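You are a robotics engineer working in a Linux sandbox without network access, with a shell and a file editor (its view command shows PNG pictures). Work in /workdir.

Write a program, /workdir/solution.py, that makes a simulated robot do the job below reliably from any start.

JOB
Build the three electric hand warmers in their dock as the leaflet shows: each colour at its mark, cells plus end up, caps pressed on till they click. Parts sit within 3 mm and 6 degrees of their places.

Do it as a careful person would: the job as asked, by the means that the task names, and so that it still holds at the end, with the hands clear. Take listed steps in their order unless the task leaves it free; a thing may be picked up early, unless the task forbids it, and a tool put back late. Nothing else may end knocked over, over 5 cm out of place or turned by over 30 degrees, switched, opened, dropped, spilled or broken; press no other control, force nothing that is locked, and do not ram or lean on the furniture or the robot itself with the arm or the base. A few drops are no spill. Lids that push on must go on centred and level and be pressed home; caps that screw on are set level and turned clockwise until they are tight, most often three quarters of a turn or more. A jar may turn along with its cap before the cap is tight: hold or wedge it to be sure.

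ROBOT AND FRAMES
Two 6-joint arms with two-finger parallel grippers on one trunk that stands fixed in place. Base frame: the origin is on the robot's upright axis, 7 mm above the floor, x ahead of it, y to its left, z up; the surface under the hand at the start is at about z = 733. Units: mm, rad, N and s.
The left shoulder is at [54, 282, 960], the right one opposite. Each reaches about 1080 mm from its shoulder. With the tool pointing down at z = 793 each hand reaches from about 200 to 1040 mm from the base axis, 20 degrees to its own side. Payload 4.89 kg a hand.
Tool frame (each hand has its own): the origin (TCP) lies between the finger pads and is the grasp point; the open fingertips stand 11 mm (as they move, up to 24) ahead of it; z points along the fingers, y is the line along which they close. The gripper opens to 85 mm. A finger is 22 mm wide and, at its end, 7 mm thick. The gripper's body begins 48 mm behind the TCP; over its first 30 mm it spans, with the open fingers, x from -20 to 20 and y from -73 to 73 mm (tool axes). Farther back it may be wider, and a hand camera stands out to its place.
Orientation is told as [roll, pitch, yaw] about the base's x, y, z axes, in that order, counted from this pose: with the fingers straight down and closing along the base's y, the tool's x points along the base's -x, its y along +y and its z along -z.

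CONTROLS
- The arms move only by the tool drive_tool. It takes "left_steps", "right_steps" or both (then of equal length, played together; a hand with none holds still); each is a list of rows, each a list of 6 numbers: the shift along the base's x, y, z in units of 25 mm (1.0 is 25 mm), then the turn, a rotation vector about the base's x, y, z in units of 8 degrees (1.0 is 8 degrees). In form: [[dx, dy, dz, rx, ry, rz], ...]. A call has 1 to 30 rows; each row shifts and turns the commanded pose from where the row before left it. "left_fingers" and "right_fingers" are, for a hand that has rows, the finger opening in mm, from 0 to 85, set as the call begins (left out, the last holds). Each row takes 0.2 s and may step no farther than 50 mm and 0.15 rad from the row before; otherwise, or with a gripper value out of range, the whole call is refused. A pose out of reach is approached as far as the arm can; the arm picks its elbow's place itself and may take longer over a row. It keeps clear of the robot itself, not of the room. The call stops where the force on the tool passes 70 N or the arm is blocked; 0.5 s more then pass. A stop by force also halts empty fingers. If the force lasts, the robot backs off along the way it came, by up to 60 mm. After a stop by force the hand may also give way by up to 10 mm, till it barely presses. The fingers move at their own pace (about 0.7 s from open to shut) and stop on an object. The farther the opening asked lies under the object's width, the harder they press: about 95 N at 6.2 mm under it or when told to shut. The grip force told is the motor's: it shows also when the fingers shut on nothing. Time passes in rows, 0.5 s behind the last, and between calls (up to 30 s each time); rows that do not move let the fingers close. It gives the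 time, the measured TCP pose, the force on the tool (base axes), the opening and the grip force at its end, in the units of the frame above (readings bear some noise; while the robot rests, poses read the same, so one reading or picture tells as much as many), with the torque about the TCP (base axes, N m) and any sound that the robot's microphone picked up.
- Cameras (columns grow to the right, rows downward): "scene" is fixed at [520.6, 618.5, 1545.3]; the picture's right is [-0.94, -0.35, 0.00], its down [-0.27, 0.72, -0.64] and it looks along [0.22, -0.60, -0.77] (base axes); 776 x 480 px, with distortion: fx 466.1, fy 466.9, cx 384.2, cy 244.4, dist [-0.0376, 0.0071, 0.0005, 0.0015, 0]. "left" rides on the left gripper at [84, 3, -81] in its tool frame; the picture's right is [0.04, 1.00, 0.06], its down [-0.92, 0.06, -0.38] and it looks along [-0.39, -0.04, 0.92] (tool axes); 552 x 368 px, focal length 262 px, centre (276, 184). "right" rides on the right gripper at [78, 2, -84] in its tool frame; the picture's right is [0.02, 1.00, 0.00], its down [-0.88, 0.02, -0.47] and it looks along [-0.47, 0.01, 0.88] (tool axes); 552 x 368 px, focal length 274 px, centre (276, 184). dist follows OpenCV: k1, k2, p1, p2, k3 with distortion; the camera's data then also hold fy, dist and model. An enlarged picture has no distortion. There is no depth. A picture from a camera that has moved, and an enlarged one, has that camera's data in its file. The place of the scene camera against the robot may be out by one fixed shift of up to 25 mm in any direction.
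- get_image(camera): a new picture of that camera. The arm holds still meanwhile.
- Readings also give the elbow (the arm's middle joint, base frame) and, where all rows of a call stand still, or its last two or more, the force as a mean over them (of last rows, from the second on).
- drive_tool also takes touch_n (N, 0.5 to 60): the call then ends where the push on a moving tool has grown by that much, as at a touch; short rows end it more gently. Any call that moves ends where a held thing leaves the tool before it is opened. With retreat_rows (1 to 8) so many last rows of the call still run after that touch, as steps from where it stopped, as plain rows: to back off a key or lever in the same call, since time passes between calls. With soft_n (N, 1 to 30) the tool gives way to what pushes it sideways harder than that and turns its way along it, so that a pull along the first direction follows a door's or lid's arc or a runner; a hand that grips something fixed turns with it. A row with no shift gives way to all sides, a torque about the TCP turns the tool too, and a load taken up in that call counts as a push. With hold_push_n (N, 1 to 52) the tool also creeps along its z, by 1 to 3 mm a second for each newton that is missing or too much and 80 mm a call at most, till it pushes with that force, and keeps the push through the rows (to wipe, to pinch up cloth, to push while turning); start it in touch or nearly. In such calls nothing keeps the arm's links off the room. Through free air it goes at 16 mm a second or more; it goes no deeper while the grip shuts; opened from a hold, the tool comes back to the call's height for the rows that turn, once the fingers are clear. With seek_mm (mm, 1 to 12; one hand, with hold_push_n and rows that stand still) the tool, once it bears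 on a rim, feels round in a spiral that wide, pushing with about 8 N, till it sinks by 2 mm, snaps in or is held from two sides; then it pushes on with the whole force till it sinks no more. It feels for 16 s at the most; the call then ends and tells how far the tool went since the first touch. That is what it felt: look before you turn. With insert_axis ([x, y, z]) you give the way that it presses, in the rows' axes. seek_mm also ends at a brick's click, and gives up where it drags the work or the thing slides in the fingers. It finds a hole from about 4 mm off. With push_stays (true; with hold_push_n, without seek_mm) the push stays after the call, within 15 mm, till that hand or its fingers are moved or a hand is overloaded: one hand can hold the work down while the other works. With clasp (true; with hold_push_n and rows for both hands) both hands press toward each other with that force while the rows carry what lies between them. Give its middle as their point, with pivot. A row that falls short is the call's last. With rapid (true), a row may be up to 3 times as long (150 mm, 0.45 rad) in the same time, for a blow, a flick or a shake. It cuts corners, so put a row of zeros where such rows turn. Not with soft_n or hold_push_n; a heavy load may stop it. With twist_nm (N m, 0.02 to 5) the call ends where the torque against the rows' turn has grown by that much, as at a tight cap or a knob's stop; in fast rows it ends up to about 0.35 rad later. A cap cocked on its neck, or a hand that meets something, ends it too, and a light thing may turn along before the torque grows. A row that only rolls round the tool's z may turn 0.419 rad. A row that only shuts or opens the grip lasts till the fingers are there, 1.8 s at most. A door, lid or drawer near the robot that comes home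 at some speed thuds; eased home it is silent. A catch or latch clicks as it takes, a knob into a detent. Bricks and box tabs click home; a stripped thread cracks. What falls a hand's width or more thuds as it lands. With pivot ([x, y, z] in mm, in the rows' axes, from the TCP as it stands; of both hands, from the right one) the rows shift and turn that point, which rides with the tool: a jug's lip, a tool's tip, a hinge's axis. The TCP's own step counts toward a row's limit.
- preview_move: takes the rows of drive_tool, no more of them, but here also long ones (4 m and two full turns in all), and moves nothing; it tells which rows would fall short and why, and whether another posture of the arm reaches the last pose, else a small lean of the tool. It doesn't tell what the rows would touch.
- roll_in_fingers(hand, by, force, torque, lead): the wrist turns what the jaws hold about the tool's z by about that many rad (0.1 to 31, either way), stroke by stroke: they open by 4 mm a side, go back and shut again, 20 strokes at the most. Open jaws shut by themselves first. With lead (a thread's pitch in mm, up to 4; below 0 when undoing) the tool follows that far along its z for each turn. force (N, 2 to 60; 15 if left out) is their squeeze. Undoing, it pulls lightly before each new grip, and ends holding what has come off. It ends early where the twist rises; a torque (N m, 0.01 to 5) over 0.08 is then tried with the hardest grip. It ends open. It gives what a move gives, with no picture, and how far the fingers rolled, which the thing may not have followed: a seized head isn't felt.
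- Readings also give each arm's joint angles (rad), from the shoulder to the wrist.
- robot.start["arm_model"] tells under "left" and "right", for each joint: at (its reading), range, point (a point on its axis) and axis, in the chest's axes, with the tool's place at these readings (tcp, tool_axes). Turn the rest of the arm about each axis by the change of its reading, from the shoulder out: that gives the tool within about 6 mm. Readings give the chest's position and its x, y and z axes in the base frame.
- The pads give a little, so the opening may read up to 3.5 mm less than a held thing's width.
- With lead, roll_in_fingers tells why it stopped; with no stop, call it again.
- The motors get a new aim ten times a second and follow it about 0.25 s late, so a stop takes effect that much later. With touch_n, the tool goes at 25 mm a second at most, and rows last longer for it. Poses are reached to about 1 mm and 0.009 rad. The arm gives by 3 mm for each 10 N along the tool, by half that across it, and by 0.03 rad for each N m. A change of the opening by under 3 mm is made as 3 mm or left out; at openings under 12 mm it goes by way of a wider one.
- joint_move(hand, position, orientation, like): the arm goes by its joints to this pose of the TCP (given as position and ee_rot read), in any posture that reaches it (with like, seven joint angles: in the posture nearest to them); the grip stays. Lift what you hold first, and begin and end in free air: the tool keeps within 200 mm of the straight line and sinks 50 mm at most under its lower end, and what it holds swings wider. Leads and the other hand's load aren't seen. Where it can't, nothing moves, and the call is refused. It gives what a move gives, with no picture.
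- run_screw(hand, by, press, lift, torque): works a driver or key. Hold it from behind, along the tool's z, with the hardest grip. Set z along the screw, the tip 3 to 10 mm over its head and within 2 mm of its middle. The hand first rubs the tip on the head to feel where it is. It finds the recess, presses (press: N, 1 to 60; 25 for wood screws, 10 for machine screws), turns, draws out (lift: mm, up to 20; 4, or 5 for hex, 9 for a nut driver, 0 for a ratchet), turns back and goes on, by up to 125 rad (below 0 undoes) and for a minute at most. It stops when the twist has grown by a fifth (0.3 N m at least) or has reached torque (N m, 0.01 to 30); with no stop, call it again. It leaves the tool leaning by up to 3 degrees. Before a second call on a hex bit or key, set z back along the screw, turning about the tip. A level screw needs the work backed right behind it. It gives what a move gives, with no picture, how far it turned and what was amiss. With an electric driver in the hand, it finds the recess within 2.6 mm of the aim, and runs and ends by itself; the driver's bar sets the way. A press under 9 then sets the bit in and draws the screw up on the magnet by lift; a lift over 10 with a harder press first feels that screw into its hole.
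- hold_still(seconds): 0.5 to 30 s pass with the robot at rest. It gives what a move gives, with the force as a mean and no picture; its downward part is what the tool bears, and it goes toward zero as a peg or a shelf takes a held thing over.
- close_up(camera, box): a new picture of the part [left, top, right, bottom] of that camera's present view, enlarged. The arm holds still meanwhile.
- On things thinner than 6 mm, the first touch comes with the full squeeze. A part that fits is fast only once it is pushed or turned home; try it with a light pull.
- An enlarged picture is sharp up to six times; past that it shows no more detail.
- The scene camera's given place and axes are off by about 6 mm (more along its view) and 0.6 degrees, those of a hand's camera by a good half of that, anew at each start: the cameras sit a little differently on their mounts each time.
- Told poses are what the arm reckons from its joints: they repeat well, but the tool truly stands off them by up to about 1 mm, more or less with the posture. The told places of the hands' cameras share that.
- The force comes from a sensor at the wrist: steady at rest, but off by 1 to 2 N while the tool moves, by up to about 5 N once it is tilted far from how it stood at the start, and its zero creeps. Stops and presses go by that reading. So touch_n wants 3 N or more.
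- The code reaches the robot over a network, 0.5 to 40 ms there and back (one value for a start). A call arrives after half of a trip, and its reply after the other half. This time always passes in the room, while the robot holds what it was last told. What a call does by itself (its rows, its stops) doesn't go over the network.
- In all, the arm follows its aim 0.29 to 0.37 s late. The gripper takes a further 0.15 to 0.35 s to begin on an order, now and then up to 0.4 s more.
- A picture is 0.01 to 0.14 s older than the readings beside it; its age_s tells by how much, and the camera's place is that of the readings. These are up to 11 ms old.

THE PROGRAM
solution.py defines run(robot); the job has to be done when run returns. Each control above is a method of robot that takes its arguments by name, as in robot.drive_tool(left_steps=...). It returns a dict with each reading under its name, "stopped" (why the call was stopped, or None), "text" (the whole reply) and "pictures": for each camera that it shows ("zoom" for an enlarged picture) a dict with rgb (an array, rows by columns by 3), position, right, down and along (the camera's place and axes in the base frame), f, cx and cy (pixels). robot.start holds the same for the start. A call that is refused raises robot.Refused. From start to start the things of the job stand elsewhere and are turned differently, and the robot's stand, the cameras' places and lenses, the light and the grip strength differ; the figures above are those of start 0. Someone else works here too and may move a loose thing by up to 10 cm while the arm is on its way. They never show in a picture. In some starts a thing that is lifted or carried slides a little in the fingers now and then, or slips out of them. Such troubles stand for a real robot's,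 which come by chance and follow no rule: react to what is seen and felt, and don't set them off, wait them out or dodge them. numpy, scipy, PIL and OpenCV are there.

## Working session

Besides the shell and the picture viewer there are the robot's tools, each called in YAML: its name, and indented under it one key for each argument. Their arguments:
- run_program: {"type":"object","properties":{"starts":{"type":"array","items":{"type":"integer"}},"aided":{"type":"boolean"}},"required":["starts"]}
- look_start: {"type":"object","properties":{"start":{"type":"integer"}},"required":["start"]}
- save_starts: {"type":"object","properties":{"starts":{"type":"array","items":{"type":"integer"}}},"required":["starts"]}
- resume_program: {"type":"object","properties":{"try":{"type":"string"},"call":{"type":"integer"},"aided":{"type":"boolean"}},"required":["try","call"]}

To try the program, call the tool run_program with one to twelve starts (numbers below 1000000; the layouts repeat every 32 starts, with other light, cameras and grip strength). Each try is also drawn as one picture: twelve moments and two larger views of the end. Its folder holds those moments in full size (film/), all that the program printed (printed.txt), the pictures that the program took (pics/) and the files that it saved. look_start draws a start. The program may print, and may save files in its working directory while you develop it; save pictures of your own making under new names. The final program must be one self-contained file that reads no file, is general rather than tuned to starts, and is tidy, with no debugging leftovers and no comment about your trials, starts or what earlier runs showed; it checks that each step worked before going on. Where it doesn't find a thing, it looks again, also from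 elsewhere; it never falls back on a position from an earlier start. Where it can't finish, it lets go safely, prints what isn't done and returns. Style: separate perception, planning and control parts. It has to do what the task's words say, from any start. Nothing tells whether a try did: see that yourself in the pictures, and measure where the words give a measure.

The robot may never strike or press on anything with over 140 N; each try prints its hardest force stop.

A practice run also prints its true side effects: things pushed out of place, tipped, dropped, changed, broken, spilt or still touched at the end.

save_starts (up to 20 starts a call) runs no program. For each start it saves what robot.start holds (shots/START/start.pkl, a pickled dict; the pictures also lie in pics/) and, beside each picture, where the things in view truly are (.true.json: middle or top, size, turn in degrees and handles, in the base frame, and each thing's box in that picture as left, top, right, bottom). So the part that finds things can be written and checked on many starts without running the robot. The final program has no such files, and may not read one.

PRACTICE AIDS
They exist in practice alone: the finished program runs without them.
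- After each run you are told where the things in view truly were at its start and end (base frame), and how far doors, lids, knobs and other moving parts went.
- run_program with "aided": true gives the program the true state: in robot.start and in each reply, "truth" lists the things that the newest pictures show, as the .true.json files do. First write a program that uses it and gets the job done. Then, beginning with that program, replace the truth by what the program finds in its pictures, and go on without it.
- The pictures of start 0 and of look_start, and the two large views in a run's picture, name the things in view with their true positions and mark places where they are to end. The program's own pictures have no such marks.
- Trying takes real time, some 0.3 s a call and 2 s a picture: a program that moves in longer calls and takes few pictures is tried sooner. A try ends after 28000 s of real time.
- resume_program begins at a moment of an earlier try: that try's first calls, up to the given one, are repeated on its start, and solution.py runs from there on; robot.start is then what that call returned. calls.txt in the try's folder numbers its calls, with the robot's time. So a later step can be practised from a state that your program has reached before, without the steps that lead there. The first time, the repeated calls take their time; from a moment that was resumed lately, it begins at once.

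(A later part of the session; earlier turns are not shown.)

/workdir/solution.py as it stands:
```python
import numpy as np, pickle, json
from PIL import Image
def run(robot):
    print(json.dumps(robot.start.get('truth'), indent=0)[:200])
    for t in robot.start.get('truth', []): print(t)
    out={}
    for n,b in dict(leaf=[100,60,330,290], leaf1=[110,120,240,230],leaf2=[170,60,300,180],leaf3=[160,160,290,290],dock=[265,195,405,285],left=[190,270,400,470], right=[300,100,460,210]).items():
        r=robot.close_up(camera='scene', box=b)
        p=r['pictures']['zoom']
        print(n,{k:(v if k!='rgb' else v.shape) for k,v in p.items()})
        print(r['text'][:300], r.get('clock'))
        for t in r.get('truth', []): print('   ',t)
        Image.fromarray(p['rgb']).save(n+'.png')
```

View /workdir/tmp/m0.png

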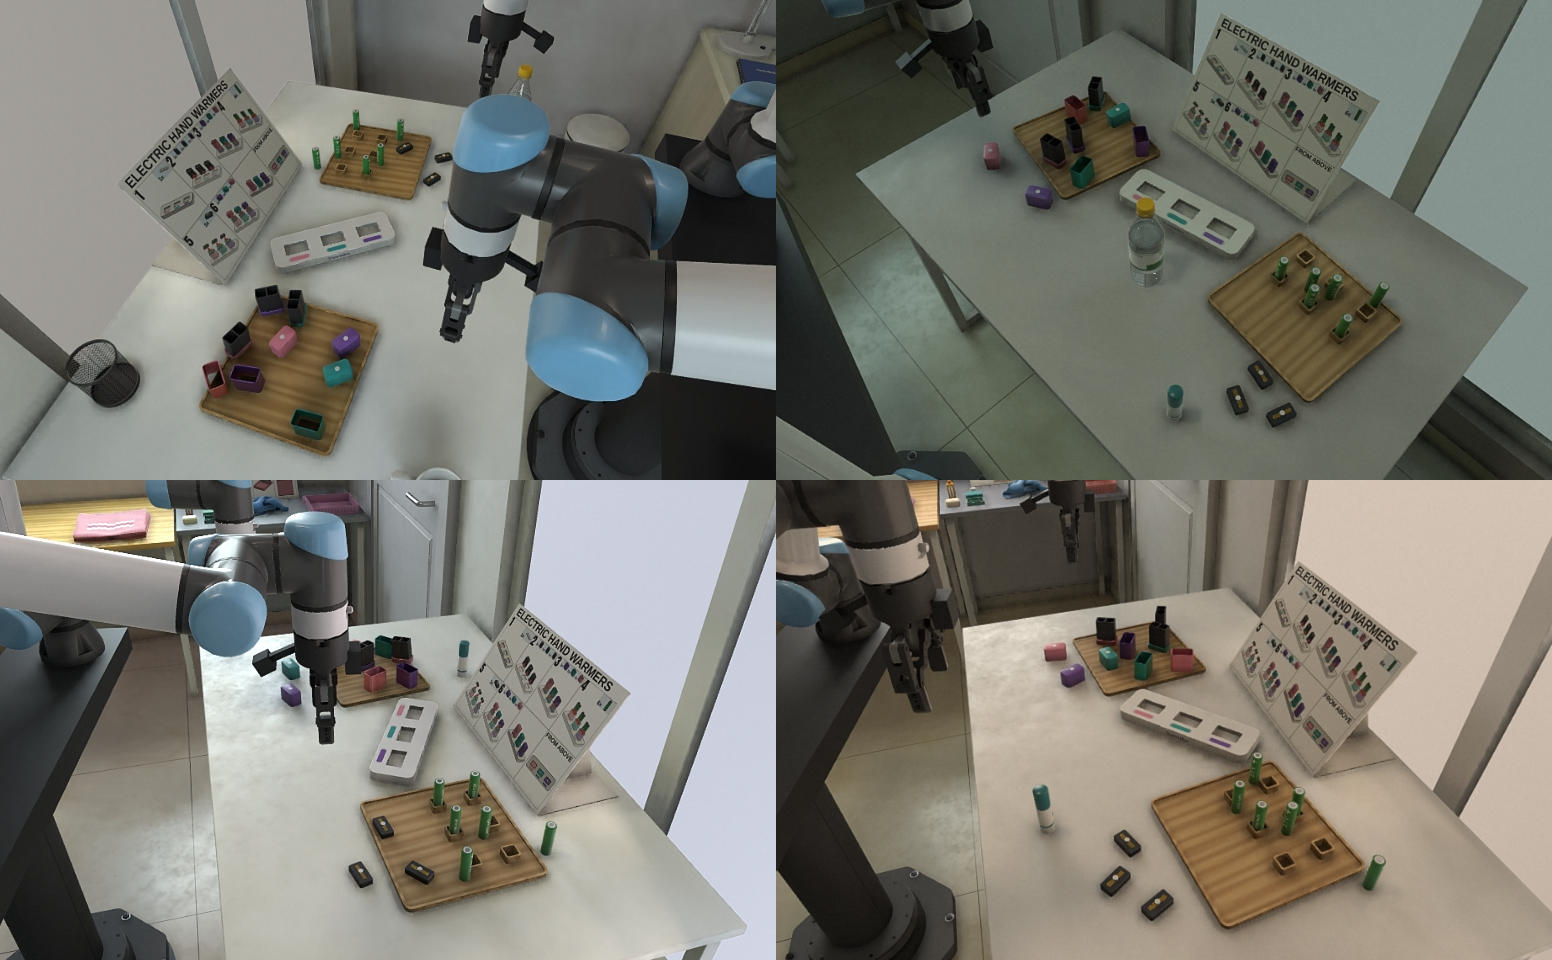

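View /workdir/tmp/m1.png

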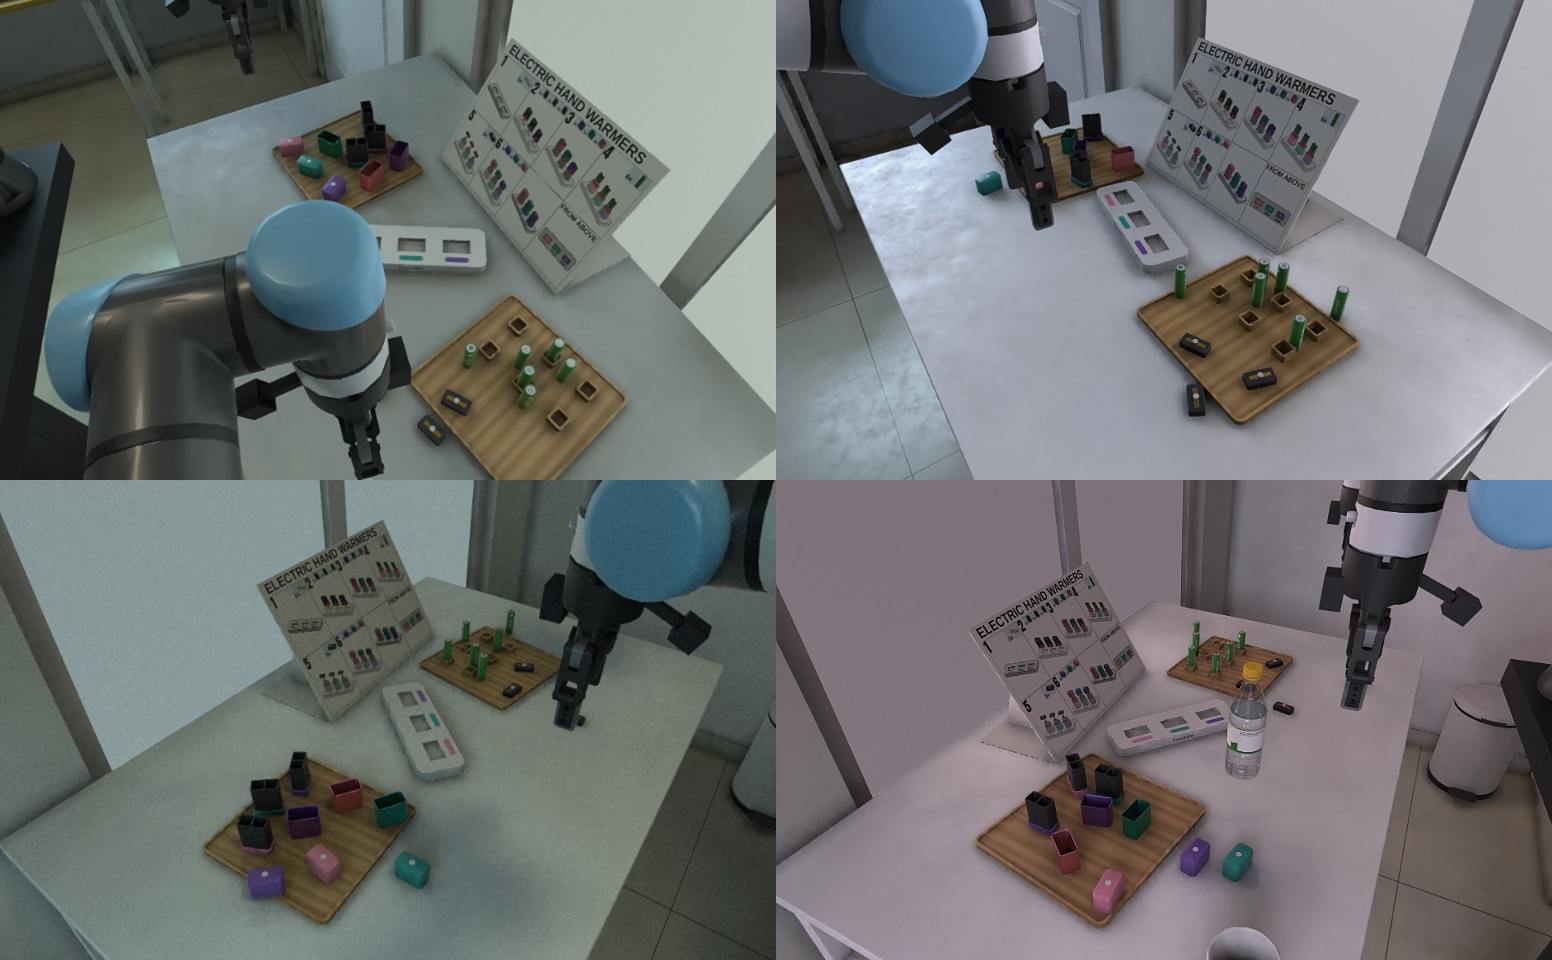

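View /workdir/tmp/m2.png

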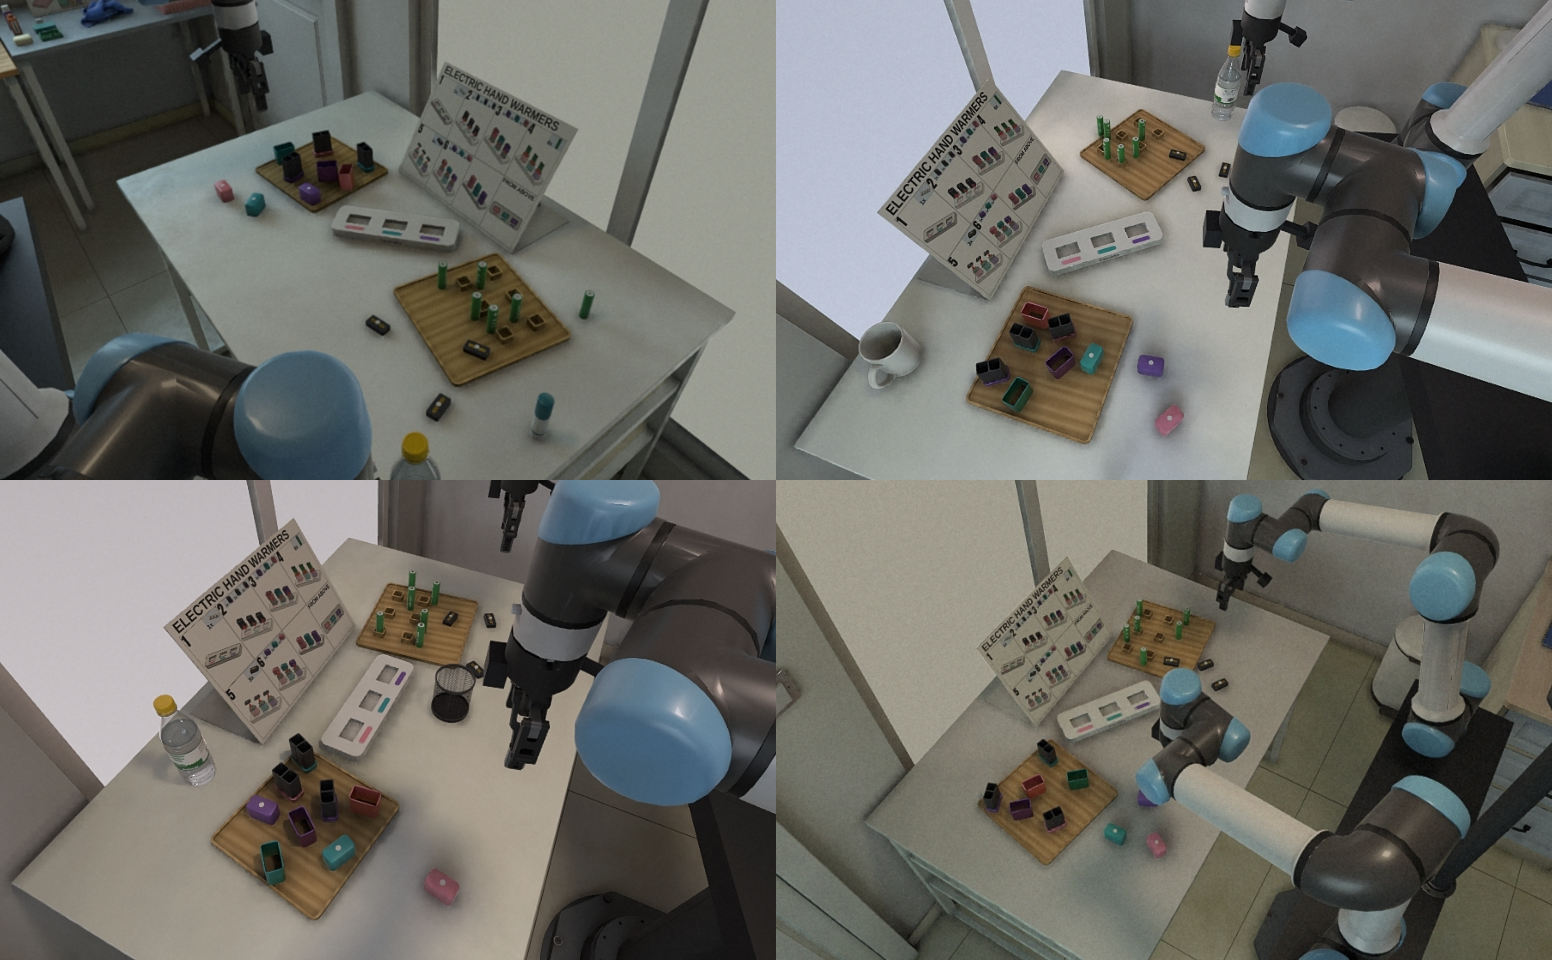

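```bash
cd /workdir && cat > truthlib.py <<'EOF'
import json,glob
def truth(s):
    out={}
    for f in glob.glob(f'/workdir/shots/{s}/pics/*.true.json'):
        for t in json.load(open(f))['things']:
            out[(t['name'],tuple(t['centre']))]=t
    return sorted(out.values(),key=lambda t:(t['name'].split()[-1],t['name']))
EOF
python3 -c "
from truthlib import *
for s in range(12):
    T=truth(s)
    print(s,len(T), {t['name'].split()[-1]:tuple(int(v) for v in t['size']) for t in T})
    print('   ','; '.join('%s %d %d %d%s'%(t['name'].split()[-1][:3],*t['centre'],' TILT%d'%t['tilt'] if t['tilt'] else '') for t in T))
"
```

```text
0 16 {'bridge': (43, 23, 14), 'cap': (49, 29, 32), 'cell': (17, 17, 62), 'core': (49, 29, 61), 'shell': (49, 29, 42)}
    bri 696 -243 740; bri 691 -333 740; bri 797 -329 746; cap 830 290 755; cel 986 -191 764; cel 951 -243 770; cel 948 -366 770; cel 854 -199 770; cel 836 -252 770; cel 822 -367 770; cor 903 325 772 TILT9; cor 890 227 769; cor 833 225 769; she 904 400 763 TILT7; she 853 379 760; she 719 414 760
1 16 {'bridge': (47, 25, 15), 'cap': (53, 31, 35), 'cell': (19, 19, 67), 'core': (53, 31, 66), 'shell': (53, 31, 46)}
    bri 736 -360 754; bri 674 -372 754; bri 717 -435 754; cap 590 386 764; cel 928 -283 786; cel 949 -317 786; cel 1006 -378 786; cel 897 -231 786; cel 900 -308 786; cel 903 -386 786; cor 701 298 785; cor 766 315 785; cor 882 408 785; she 818 397 775; she 883 219 775; she 724 213 777 TILT5
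2 16 {'bridge': (47, 25, 15), 'cap': (53, 31, 35), 'cell': (19, 19, 67), 'core': (53, 31, 66), 'shell': (53, 31, 46)}
    bri 731 -319 742; bri 829 -330 748; bri 779 -216 748; cap 766 444 760 TILT5; cel 959 -153 774; cel 957 -251 774; cel 1061 -294 768; cel 888 -168 774; cel 905 -244 774; cel 903 -344 774; cor 892 402 776 TILT7; cor 792 385 773; cor 702 410 773; she 810 282 763; she 890 293 763; she 853 448 763
3 16 {'bridge': (47, 25, 15), 'cap': (53, 31, 35), 'cell': (19, 19, 67), 'core': (53, 31, 66), 'shell': (53, 31, 46)}
    bri 716 -352 751; bri 777 -398 751; bri 738 -281 751; cap 588 314 761; cel 976 -161 783; cel 1025 -251 783; cel 1103 -391 777; cel 930 -227 783; cel 956 -274 783; cel 1004 -281 783; cor 716 365 782; cor 860 404 782; cor 848 323 782; she 893 229 772; she 768 306 772; she 800 212 772
4 16 {'bridge': (46, 24, 15), 'cap': (53, 31, 35), 'cell': (19, 19, 66), 'core': (53, 31, 65), 'shell': (53, 31, 45)}
    bri 842 -219 749; bri 792 -249 743; bri 732 -158 743; cap 666 436 759; cel 964 -186 775; cel 1021 -190 775; cel 1024 -227 775; cel 881 -160 775; cel 955 -220 775; cel 945 -250 775; cor 854 391 775; cor 852 467 775; cor 805 358 775; she 820 291 764; she 893 333 764; she 751 412 764
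5 16 {'bridge': (43, 23, 14), 'cap': (49, 29, 32), 'cell': (17, 17, 62), 'core': (49, 29, 61), 'shell': (49, 29, 42)}
    bri 781 -308 756; bri 827 -401 756; bri 735 -384 750; cap 727 189 765; cel 938 -258 780; cel 958 -281 780; cel 1005 -361 774; cel 817 -205 780; cel 912 -282 780; cel 906 -379 780; cor 734 346 779; cor 911 361 779; cor 812 191 779; she 916 207 769; she 846 273 769; she 846 340 769
6 16 {'bridge': (42, 22, 13), 'cap': (48, 28, 31), 'cell': (17, 17, 60), 'core': (48, 28, 59), 'shell': (48, 28, 41)}
    bri 739 -273 745; bri 606 -255 739; bri 749 -367 745; cap 804 272 754; cel 903 -305 768; cel 904 -395 768; cel 840 -506 763; cel 812 -284 768; cel 845 -316 768; cel 829 -405 768; cor 912 291 768; cor 938 157 768; cor 947 226 768; she 849 152 759; she 872 229 759; she 773 143 761 TILT5
7 16 {'bridge': (42, 22, 13), 'cap': (48, 28, 31), 'cell': (17, 17, 60), 'core': (48, 28, 59), 'shell': (48, 28, 41)}
    bri 687 -418 761; bri 730 -288 761; bri 635 -235 755; cap 790 328 770; cel 873 -331 784; cel 885 -406 784; cel 907 -482 779; cel 810 -316 784; cel 794 -384 784; cel 779 -451 784; cor 934 140 784; cor 943 240 784; cor 872 144 784; she 876 290 775; she 868 199 775; she 802 194 775
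8 16 {'bridge': (45, 23, 14), 'cap': (51, 30, 34), 'cell': (18, 18, 64), 'core': (51, 30, 63), 'shell': (51, 30, 43)}
    bri 780 -334 753; bri 658 -389 747; bri 666 -184 747; cap 569 375 757; cel 885 -212 778; cel 884 -315 778; cel 1004 -377 772; cel 823 -170 778; cel 826 -270 778; cel 831 -311 778; cor 849 402 778; cor 738 345 778; cor 910 284 778; she 835 244 770 TILT5; she 808 295 768; she 754 430 768
9 16 {'bridge': (45, 23, 14), 'cap': (51, 30, 34), 'cell': (18, 18, 64), 'core': (51, 30, 63), 'shell': (51, 30, 44)}
    bri 629 -481 747; bri 501 -441 741; bri 582 -385 741; cap 625 214 751; cel 818 -461 772; cel 826 -532 772; cel 849 -557 766; cel 778 -441 772; cel 742 -472 772; cel 731 -542 772; cor 850 55 771; cor 965 155 771; cor 920 82 771; she 909 28 761; she 841 125 761; she 910 193 761
10 16 {'bridge': (46, 24, 15), 'cap': (53, 31, 35), 'cell': (19, 19, 66), 'core': (53, 31, 65), 'shell': (53, 31, 45)}
    bri 656 -576 746; bri 580 -410 740; bri 555 -597 740; cap 604 111 750; cel 823 -487 772; cel 763 -600 772; cel 772 -673 772; cel 720 -464 772; cel 719 -519 772; cel 704 -638 772; cor 903 -15 771; cor 820 6 771; cor 895 -83 771; she 757 -10 761; she 853 59 761; she 881 131 763 TILT5
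11 16 {'bridge': (47, 25, 15), 'cap': (53, 31, 35), 'cell': (19, 19, 67), 'core': (53, 31, 66), 'shell': (53, 31, 46)}
    bri 709 -307 750; bri 637 -265 750; bri 798 -257 756; cap 519 264 760; cel 959 -258 782; cel 950 -304 782; cel 986 -369 782; cel 866 -209 782; cel 832 -353 782; cel 842 -416 782; cor 763 353 781; cor 932 390 781; cor 898 209 781; she 867 304 771; she 853 374 771; she 785 225 771
```

```bash
cd /workdir && which gcc g++ cc clang; python3 --version; python3 -c "
import pkgutil; print(sorted(m.name for m in pkgutil.iter_modules() if 'site-packages' in str(m.module_finder) or 'dist-packages' in str(m.module_finder)))"; lscpu | egrep 'Model name|Flags' | cut -c1-300
mkdir -p exp && cat > exp/base.py <<'EOF'
import numpy as np, time, pickle
from scipy.spatial.transform import Rotation as Rot
np.set_printoptions(precision=2, suppress=True, linewidth=160)
R0=np.diag([-1.,1.,-1.])
def down(yaw=0,pitch=0,roll=0):
    return Rot.from_euler('xyz',[roll,pitch,yaw],degrees=True).as_matrix()@R0
class Arm:
    def __init__(s,robot,side):
        s.robot=robot; s.side=side; s.take(robot.start)
    def take(s,r):
        s.r=r; g=lambda k:r[s.side+'_'+k]
        s.pos=np.array(g('position'),float); s.R=Rot.from_euler('xyz',g('ee_rot')).as_matrix()@R0
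        s.F=np.array(g('contact_force')); s.T=np.array(g('wrist_torque')); s.op=g('opening'); s.gf=g('finger_force'); s.q=np.array(g('joint angles'))
    def rows(s,rows,fingers=None,**kw):
        a={s.side+'_steps':[[float(v) for v in r] for r in rows]}
        if fingers is not None: a[s.side+'_fingers']=float(fingers)
        r=s.robot.drive_tool(**a,**kw); s.take(r)
        extra=[l for l in r['text'].split('\n') if not l.startswith(('left_','right_','chest','clock'))]
        print(s.side,'t',r['clock'],s.pos,np.degrees(r[s.side+'_ee_rot']),'F',s.F,'T',s.T,'op',s.op,s.gf,'stop',r['stopped'],extra,list(r['pictures']))
        return r
    def move(s,pos,R=None,fingers=None,step=45,tail=0,**kw):
        R=s.R if R is None else R
        d=np.array(pos,float)-s.pos; w=Rot.from_matrix(R@s.R.T).as_rotvec()
        n=int(max(1,np.ceil(np.linalg.norm(d)/step),np.ceil(np.linalg.norm(w)/0.14)))
        row=np.r_[d/25/n,np.degrees(w)/8/n]
        rows=[row]*n+[np.zeros(6)]*tail
        print('   goal',np.array(pos,float))
        while rows:
            r=s.rows(rows[:30],fingers,**kw); rows=rows[30:]
            if r['stopped']: break
        return r
    def by(s,d,**kw):
        d=np.array(d,float); step=kw.pop('step',45); tail=kw.pop('tail',0)
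        n=int(max(1,np.ceil(np.linalg.norm(d)/step)))
        return s.rows([np.r_[d/25/n,0,0,0]]*n+[np.zeros(6)]*tail,**kw)
    def grip(s,w): return s.rows([np.zeros(6)],w)
    def pic(s):
        return s.robot.get_image(camera=s.side)['pictures'][s.side]
    def zoom(s,box):
        return s.robot.close_up(camera=s.side,box=[int(v) for v in box])['pictures']['zoom']
def proj(p,X):
    d=np.array(X,float)-p['position']; z=d@p['along']
    return np.array([p['cx']+p['f']*(d@p['right'])/z,p['cy']+p['f']*(d@p['down'])/z])
EOF
cat > exp/e1.py <<'EOF'
def run(robot):
    L=Arm(robot,'left'); R=Arm(robot,'right')
    r=L.move([760,100,1000],down(0,-25))
    print(r['text']); print({k:v for k,v in r.items() if k not in('text','pictures','truth')})
    p=L.pic()
    L.move([860,300,980],down(0)); L.pic()
    L.move([860,300,880],down(0)); L.pic()
    L.move([833,225,850],down(-72)); p=L.pic()
    u,v=proj(p,[833,225,770]); L.zoom([u-120,v-80,u+120,v+80])
    L.move([830,290,830],down(74)); p=L.pic()
    u,v=proj(p,[830,290,755]); L.zoom([u-120,v-80,u+120,v+80])
    L.move([719,414,830],down(5),fingers=45); p=L.pic()
    u,v=proj(p,[719,414,760]); L.zoom([u-120,v-80,u+120,v+80])
    L.move([719,414,900],down(5))
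    L.move([820,40,900],down(0)); L.pic()
    L.move([700,300,1000],down(0))
    R.move([880,-280,980],down(0)); R.pic()
    R.move([854,-199,850],down(0),fingers=40); p=R.pic()
    u,v=proj(p,[854,-199,780]); R.zoom([u-120,v-80,u+120,v+80])
    R.move([696,-243,850],down(61))
    R.move([696,-243,800],down(61)); p=R.pic()
    u,v=proj(p,[696,-243,740]); R.zoom([u-120,v-80,u+120,v+80])
EOF
cat exp/base.py exp/e1.py > solution.py
```

```text
Python 3.13.15
['OpenGL', 'PIL', 'absl', 'etils', 'fsspec', 'glfw', 'importlib_resources', 'mujoco', 'numpy', 'scipy', 'typing_extensions', 'zipp']
which: no gcc in (/usr/local/sbin:/usr/local/bin:/usr/sbin:/usr/bin:/sbin:/bin)
which: no g++ in (/usr/local/sbin:/usr/local/bin:/usr/sbin:/usr/bin:/sbin:/bin)
which: no cc in (/usr/local/sbin:/usr/local/bin:/usr/sbin:/usr/bin:/sbin:/bin)
which: no clang in (/usr/local/sbin:/usr/local/bin:/usr/sbin:/usr/bin:/sbin:/bin)
bash: lscpu: command not found
```

run_program:
  starts: [0]
  aided: true

```text
start 0: the program ran to its end; ended at 28 s after 28 calls; force stops 0; side effects: none; picture: runs/003_start0/film.png
truly, at the start (base frame, mm): pink heater core middle [903.0, 325.0, 772.0], turned 75.0 degrees; pink metal shell middle [904.0, 400.0, 763.0], turned -44.0 degrees; rechargeable cell middle [986.0, -191.0, 764.0], turned -7.0 degrees; rechargeable cell middle [951.0, -243.0, 770.0], turned -25.0 degrees; contact bridge middle [696.0, -243.0, 740.0], turned -119.0 degrees; teal heater core middle [833.0, 225.0, 769.0], turned -72.0 degrees; teal metal shell middle [719.0, 414.0, 760.0], turned 5.0 degrees; rechargeable cell middle [948.0, -366.0, 770.0], turned -173.0 degrees; rechargeable cell middle [854.0, -199.0, 770.0], turned 37.0 degrees; contact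 bridge middle [691.0, -333.0, 740.0], turned 39.0 degrees; purple heater core middle [890.0, 227.0, 769.0], turned 34.0 degrees; purple metal shell middle [853.0, 379.0, 760.0], turned 11.0 degrees; rechargeable cell middle [836.0, -252.0, 770.0], turned 92.0 degrees; rechargeable cell middle [822.0, -367.0, 770.0], turned -13.0 degrees; contact bridge middle [797.0, -329.0, 746.0], turned -123.0 degrees; pink warmer cap middle [830.0, 290.0, 755.0], turned -106.0 degrees
truly, at the end (base frame, mm): pink heater core middle [903.0, 325.0, 772.0], turned 75.0 degrees; pink metal shell middle [904.0, 400.0, 763.0], turned -44.0 degrees; rechargeable cell middle [986.0, -191.0, 764.0], turned -7.0 degrees; rechargeable cell middle [951.0, -243.0, 770.0], turned -25.0 degrees; contact bridge middle [696.0, -243.0, 740.0], turned -119.0 degrees; teal heater core middle [833.0, 225.0, 769.0], turned -72.0 degrees; teal metal shell middle [719.0, 414.0, 760.0], turned 5.0 degrees; rechargeable cell middle [948.0, -366.0, 770.0], turned -173.0 degrees; rechargeable cell middle [854.0, -199.0, 770.0], turned 37.0 degrees; contact bridge middle [691.0, -333.0, 740.0], turned 39.0 degrees; purple heater core middle [890.0, 227.0, 769.0], turned 34.0 degrees; purple metal shell middle [853.0, 379.0, 760.0], turned 11.0 degrees; rechargeable cell middle [836.0, -252.0, 770.0], turned 92.0 degrees; rechargeable cell middle [822.0, -367.0, 770.0], turned -13.0 degrees; contact bridge middle [797.0, -329.0, 746.0], turned -123.0 degrees; pink warmer cap middle [830.0, 290.0, 755.0], turned -106.0 degrees
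 [859.6 299.3 980.6] [ 0.11 -0.17  0.  ] F [ 1.2 -0.1 -0.1] T [0.02 0.17 0.01] op 85.2 0.1 stop None ["left joints allow a turn about the tool's z of: [2.967, -2.967]"] []
   goal [860. 300. 880.]
left t 6.6 [860.1 300.4 879.3] [ 0.11 -0.17  0.  ] F [ 0.1 -0.1 -0.1] T [0.02 0.03 0.01] op 85.2 0.1 stop None ["left joints allow a turn about the tool's z of: [2.967, -2.967]"] []
   goal [833. 225. 850.]
left t 9.0 [833.6 225.2 849.4] [  0.     0.29 -71.79] F [0.8 0.8 0. ] T [-0.1   0.12  0.  ] op 85.2 0.0 stop None ["left joints allow a turn about the tool's z of: [1.745, -4.189]"] []
   goal [830. 290. 830.]
left t 13.5 [829.4 290.3 830.7] [-0.17  0.   73.91] F [ 0.6  0.4 -0.4] T [-0.06  0.1   0.01] op 85.2 0.1 stop None ["left joints allow a turn about the tool's z of: [4.189, -1.745]"] []
   goal [719. 414. 830.]
left t 16.0 [718.5 413.1 830.3] [-0.11 -0.23  4.87] F [ 0.2 -0.1  0.1] T [0.02 0.04 0.01] op 45.2 0.5 stop None ["left joints allow a turn about the tool's z of: [2.793, -3.142]"] []
   goal [719. 414. 900.]
left t 17.1 [718.7 414.2 899.9] [-0.11 -0.23  4.87] F [ 0.4  0.2 -1.3] T [-0.03  0.06 -0.01] op 45.2 0.0 stop None ["left joints allow a turn about the tool's z of: [2.967, -3.142]"] []
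   goal [820.  40. 900.]
left t 19.5 [820.6  39.1 899.6] [0.17 0.29 0.11] F [ 0.5  0.8 -0.3] T [-0.13  0.08  0.  ] op 45.2 0.0 stop None ["left joints allow a turn about the tool's z of: [3.316, -2.618]"] []
   goal [ 700.  300. 1000.]
left t 21.7 [700.1 300.5 999.7] [0.   0.11 0.17] F [ 0.2 -0.2 -0.7] T [0.02 0.02 0.01] op 45.2 0.0 stop None ["left joints allow a turn about the tool's z of: [2.967, -2.967]"] []
   goal [ 880. -280.  980.]
right t 23.7 [ 879.5 -279.9  981.2] [0.   0.11 0.  ] F [-0.4  0.3  0.3] T [-0.03 -0.04 -0.01] op 85.2 0.0 stop None ["right joints allow a turn about the tool's z of: [2.967, -2.967]"] []
   goal [ 854. -199.  850.]
right t 25.1 [ 854.3 -199.2  848.6] [ 0.17 -0.11  0.  ] F [ 0.1 -0.1 -0.1] T [0.01 0.01 0.  ] op 40.0 0.2 stop None ["right joints allow a turn about the tool's z of: [2.793, -3.142]"] []
   goal [ 696. -243.  850.]
right t 27.3 [ 696.1 -243.2  850.4] [-0.17 -0.29 60.91] F [ 0.8 -0.4 -0.8] T [0.07 0.13 0.  ] op 40.4 0.1 stop None ["right joints allow a turn about the tool's z of: [4.014, -1.92]"] []
   goal [ 696. -243.  800.]
right t 28.3 [ 695.5 -243.3  800.5] [ 0.17  0.11 60.79] F [-0.2  0.1  0.3] T [-0.01 -0.04  0.  ] op 40.0 0.1 stop None ["right joints allow a turn about the tool's z of: [4.014, -1.92]"] []
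```

```bash
cd /workdir; head -32 runs/003_start0/printed.txt | cut -c1-900; ls runs/003_start0/pics | grep png | tr '\n' ' '
cat > mont.py <<'EOF'
import sys,cv2,numpy as np
def montage(files,out,cols=2,w=776,h=517):
    ims=[]
    for f in files:
        a=cv2.imread(f) if isinstance(f,str) else f
        s=min(w/a.shape[1],h/a.shape[0]); a=cv2.resize(a,None,fx=s,fy=s,interpolation=cv2.INTER_CUBIC if s>1 else cv2.INTER_AREA)
        b=np.zeros((h,w,3),np.uint8); b[:a.shape[0],:a.shape[1]]=a[:h,:w]
        if isinstance(f,str): cv2.putText(b,f.split('/')[-1][:-4],(3,14),0,0.5,(0,255,255),1)
        ims.append(b)
    while len(ims)%cols: ims.append(np.zeros((h,w,3),np.uint8))
    cv2.imwrite(out,np.vstack([np.hstack(ims[i:i+cols]) for i in range(0,len(ims),cols)]))
if __name__=='__main__':
    cols=int(sys.argv[2]); w=int(sys.argv[3])
    montage(sys.argv[4:],sys.argv[1],cols,w,w*2//3)
EOF
python3 mont.py tmp/a.png 3 552 runs/003_start0/pics/00[1-9]*.png; python3 mont.py tmp/b.png 3 552 runs/003_start0/pics/01*.png
```

```text
   goal [ 760.  100. 1000.]
left t 2.0 [ 760.6  100.  1000.5] [  0.06 -24.81  -0.11] F [0.2 0.  0.1] T [0.01 0.03 0.02] op 85.2 0.1 stop None ["left joints allow a turn about the tool's z of: [3.316, -2.793]"] []
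clock: 2.0
left_position: [760.6, 100.0, 1000.5]
left_ee_rot: [0.001, -0.433, -0.002]
left_contact_force: [0.2, 0.0, 0.1]
left_wrist_torque: [0.01, 0.03, 0.02]
left_opening: 85.2
left_finger_force: 0.1
left_joint angles: [0.291, 0.522, 0.0, 1.44, 2.379, 1.693, 0.264]
left_elbow: [260.9, 352.1, 1328.9]
right_position: [599.7, -240.3, 1026.5]
right_ee_rot: [0.0, 0.002, 0.0]
right_contact_force: [0.0, 0.0, -0.4]
right_wrist_torque: [-0.01, 0.01, -0.02]
right_opening: 85.2
right_finger_force: 0.1
right_joint angles: [0.084, 0.182, 0.0, 1.672, 1.852, 1.571, 0.084]
right_elbow: [136.2, -407.1, 1377.8]
left joints allow a turn about the tool's z of: [3.316, -2.793]
chest position: [-0.2, 0.1, 960.1]
chest axes: [[1.0, -0.0001, 0.0], [0.0001, 1.0, 0.0], [0.0, 0.0, 1.0]]
{'stopped': None, 'clock': 2.0, 'left_position': [760.6, 100.0, 1000.5], 'left_ee_rot': [0.001, -0.433, -0.002], 'left_contact_force': [0.2, 0.0, 0.1], 'left_wrist_torque': [0.01, 0.03, 0.02], 'left_opening': 85.2, 'left_finger_force': 0.1, 'left_joint angles': [0.291, 0.522, 0.0, 1.44, 2.379, 1.693, 0.264], 'left_elbow': [260.9, 352.1, 1328.9], 'right_position': [599.7, -240.3, 1026.5], 'right_ee_rot': [0.0, 0.002, 0.0], 'right_contact_force': [0.0, 0.0, -0.4], 'right_wrist_torque': [-0.01, 0.01, -0.02], 'right_opening': 85.2, 'right_finger_force': 0.1, 'right_joint angles': [0.084, 0.182, 0.0, 1.672, 1.852, 1.571, 0.084], 'right_elbow': [136.2, -407.1, 1377.8], "left joints allow a turn about the tool's z of": [3.316, -2.793], 'chest position': [-0.2, 0.1, 960.1], 'chest axes': [[1.0, -0.0001, 0.0], [0.0001, 1.0, 0.0], [0.0, 0.0, 1.0]]}
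   goal [860. 300. 980.]
left t 4.5 [859.6 299.3 980.6] [ 0.11 -0.17  0.  ] F [ 1.2 -0.1 -0.1] T [0.02 0.17 0.01] op 85.2 0.1 stop None ["left joints allow a turn about the tool's z of: [2.967, -2.967]"] []
   goal [860. 300. 880.]
left t 6.6 [860.1 300.4 879.3] [ 0.11 -0.17  0.  ] F [ 0.1 -0.1 -0.1] T [0.02 0.03 0.01] op 85.2 0.1 stop None ["left joints allow a turn about the tool's z of: [2.967, -2.967]"] []
   goal [833. 225. 850.]
left t 9.0 [833.6 225.2 849.4] [  0.     0.29 -71.79] F [0.8 0.8 0. ] T [-0.1   0.12  0.  ] op 85.2 0.0 stop None ["left joints allow a turn about the tool's z of: [1.745, -4.189]"] []
   goal [830. 290. 830.]
left t 13.5 [829.4 290.3 830.7] [-0.17  0.   73.91] F [ 0.6  0.4 -0.4] T [-0.06  0.1   0.01] op 85.2 0.1 stop None ["left joints allow a turn about the tool's z of: [4.189, -1.745]"] []
   goal [719. 414. 830.]
000_left.png 000_right.png 000_scene.png 002_left.png 004_left.png 007_left.png 009_left.png 010_zoom.png 013_left.png 014_zoom.png 016_left.png 017_zoom.png 021_left.png 024_right.png 027_right.png 028_zoom.png 031_right.png 032_zoom.png 
```

View /workdir/tmp/a.png

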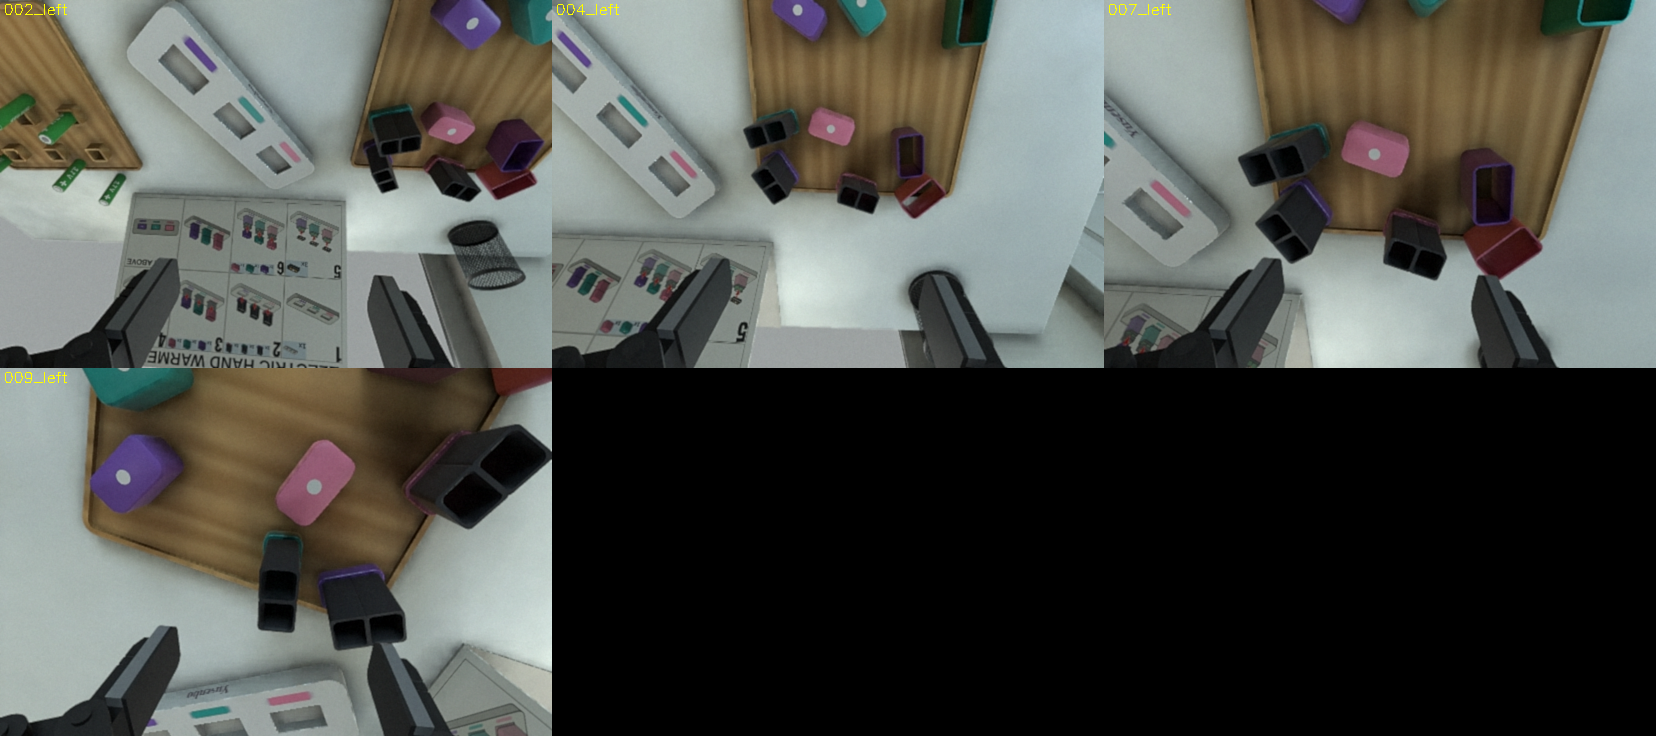

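View /workdir/tmp/b.png

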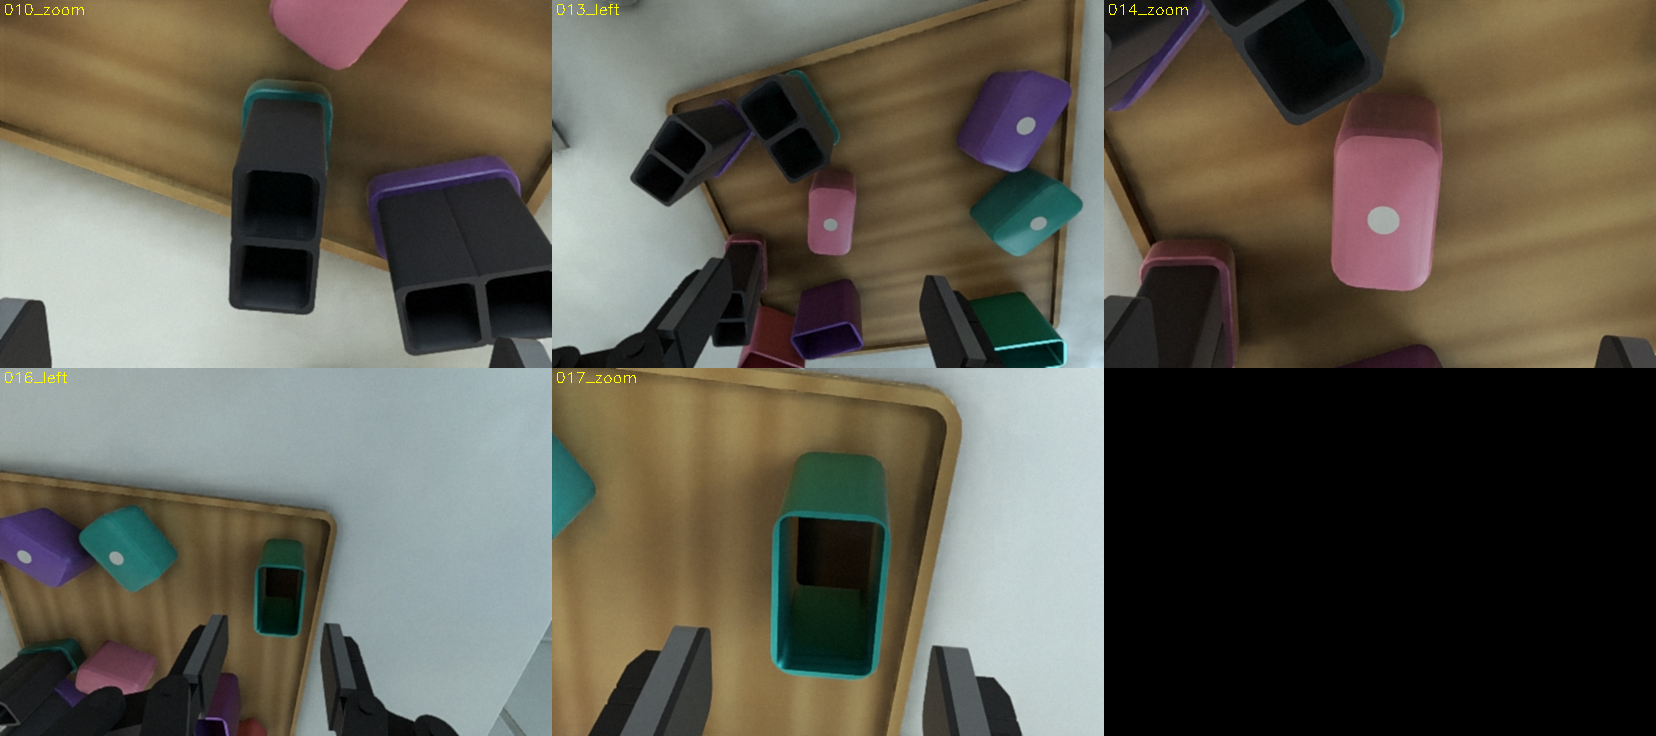

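```bash
cd /workdir && python3 mont.py tmp/a.png 3 552 runs/003_start0/pics/0[23]*.png
```

```text
(no output)
```

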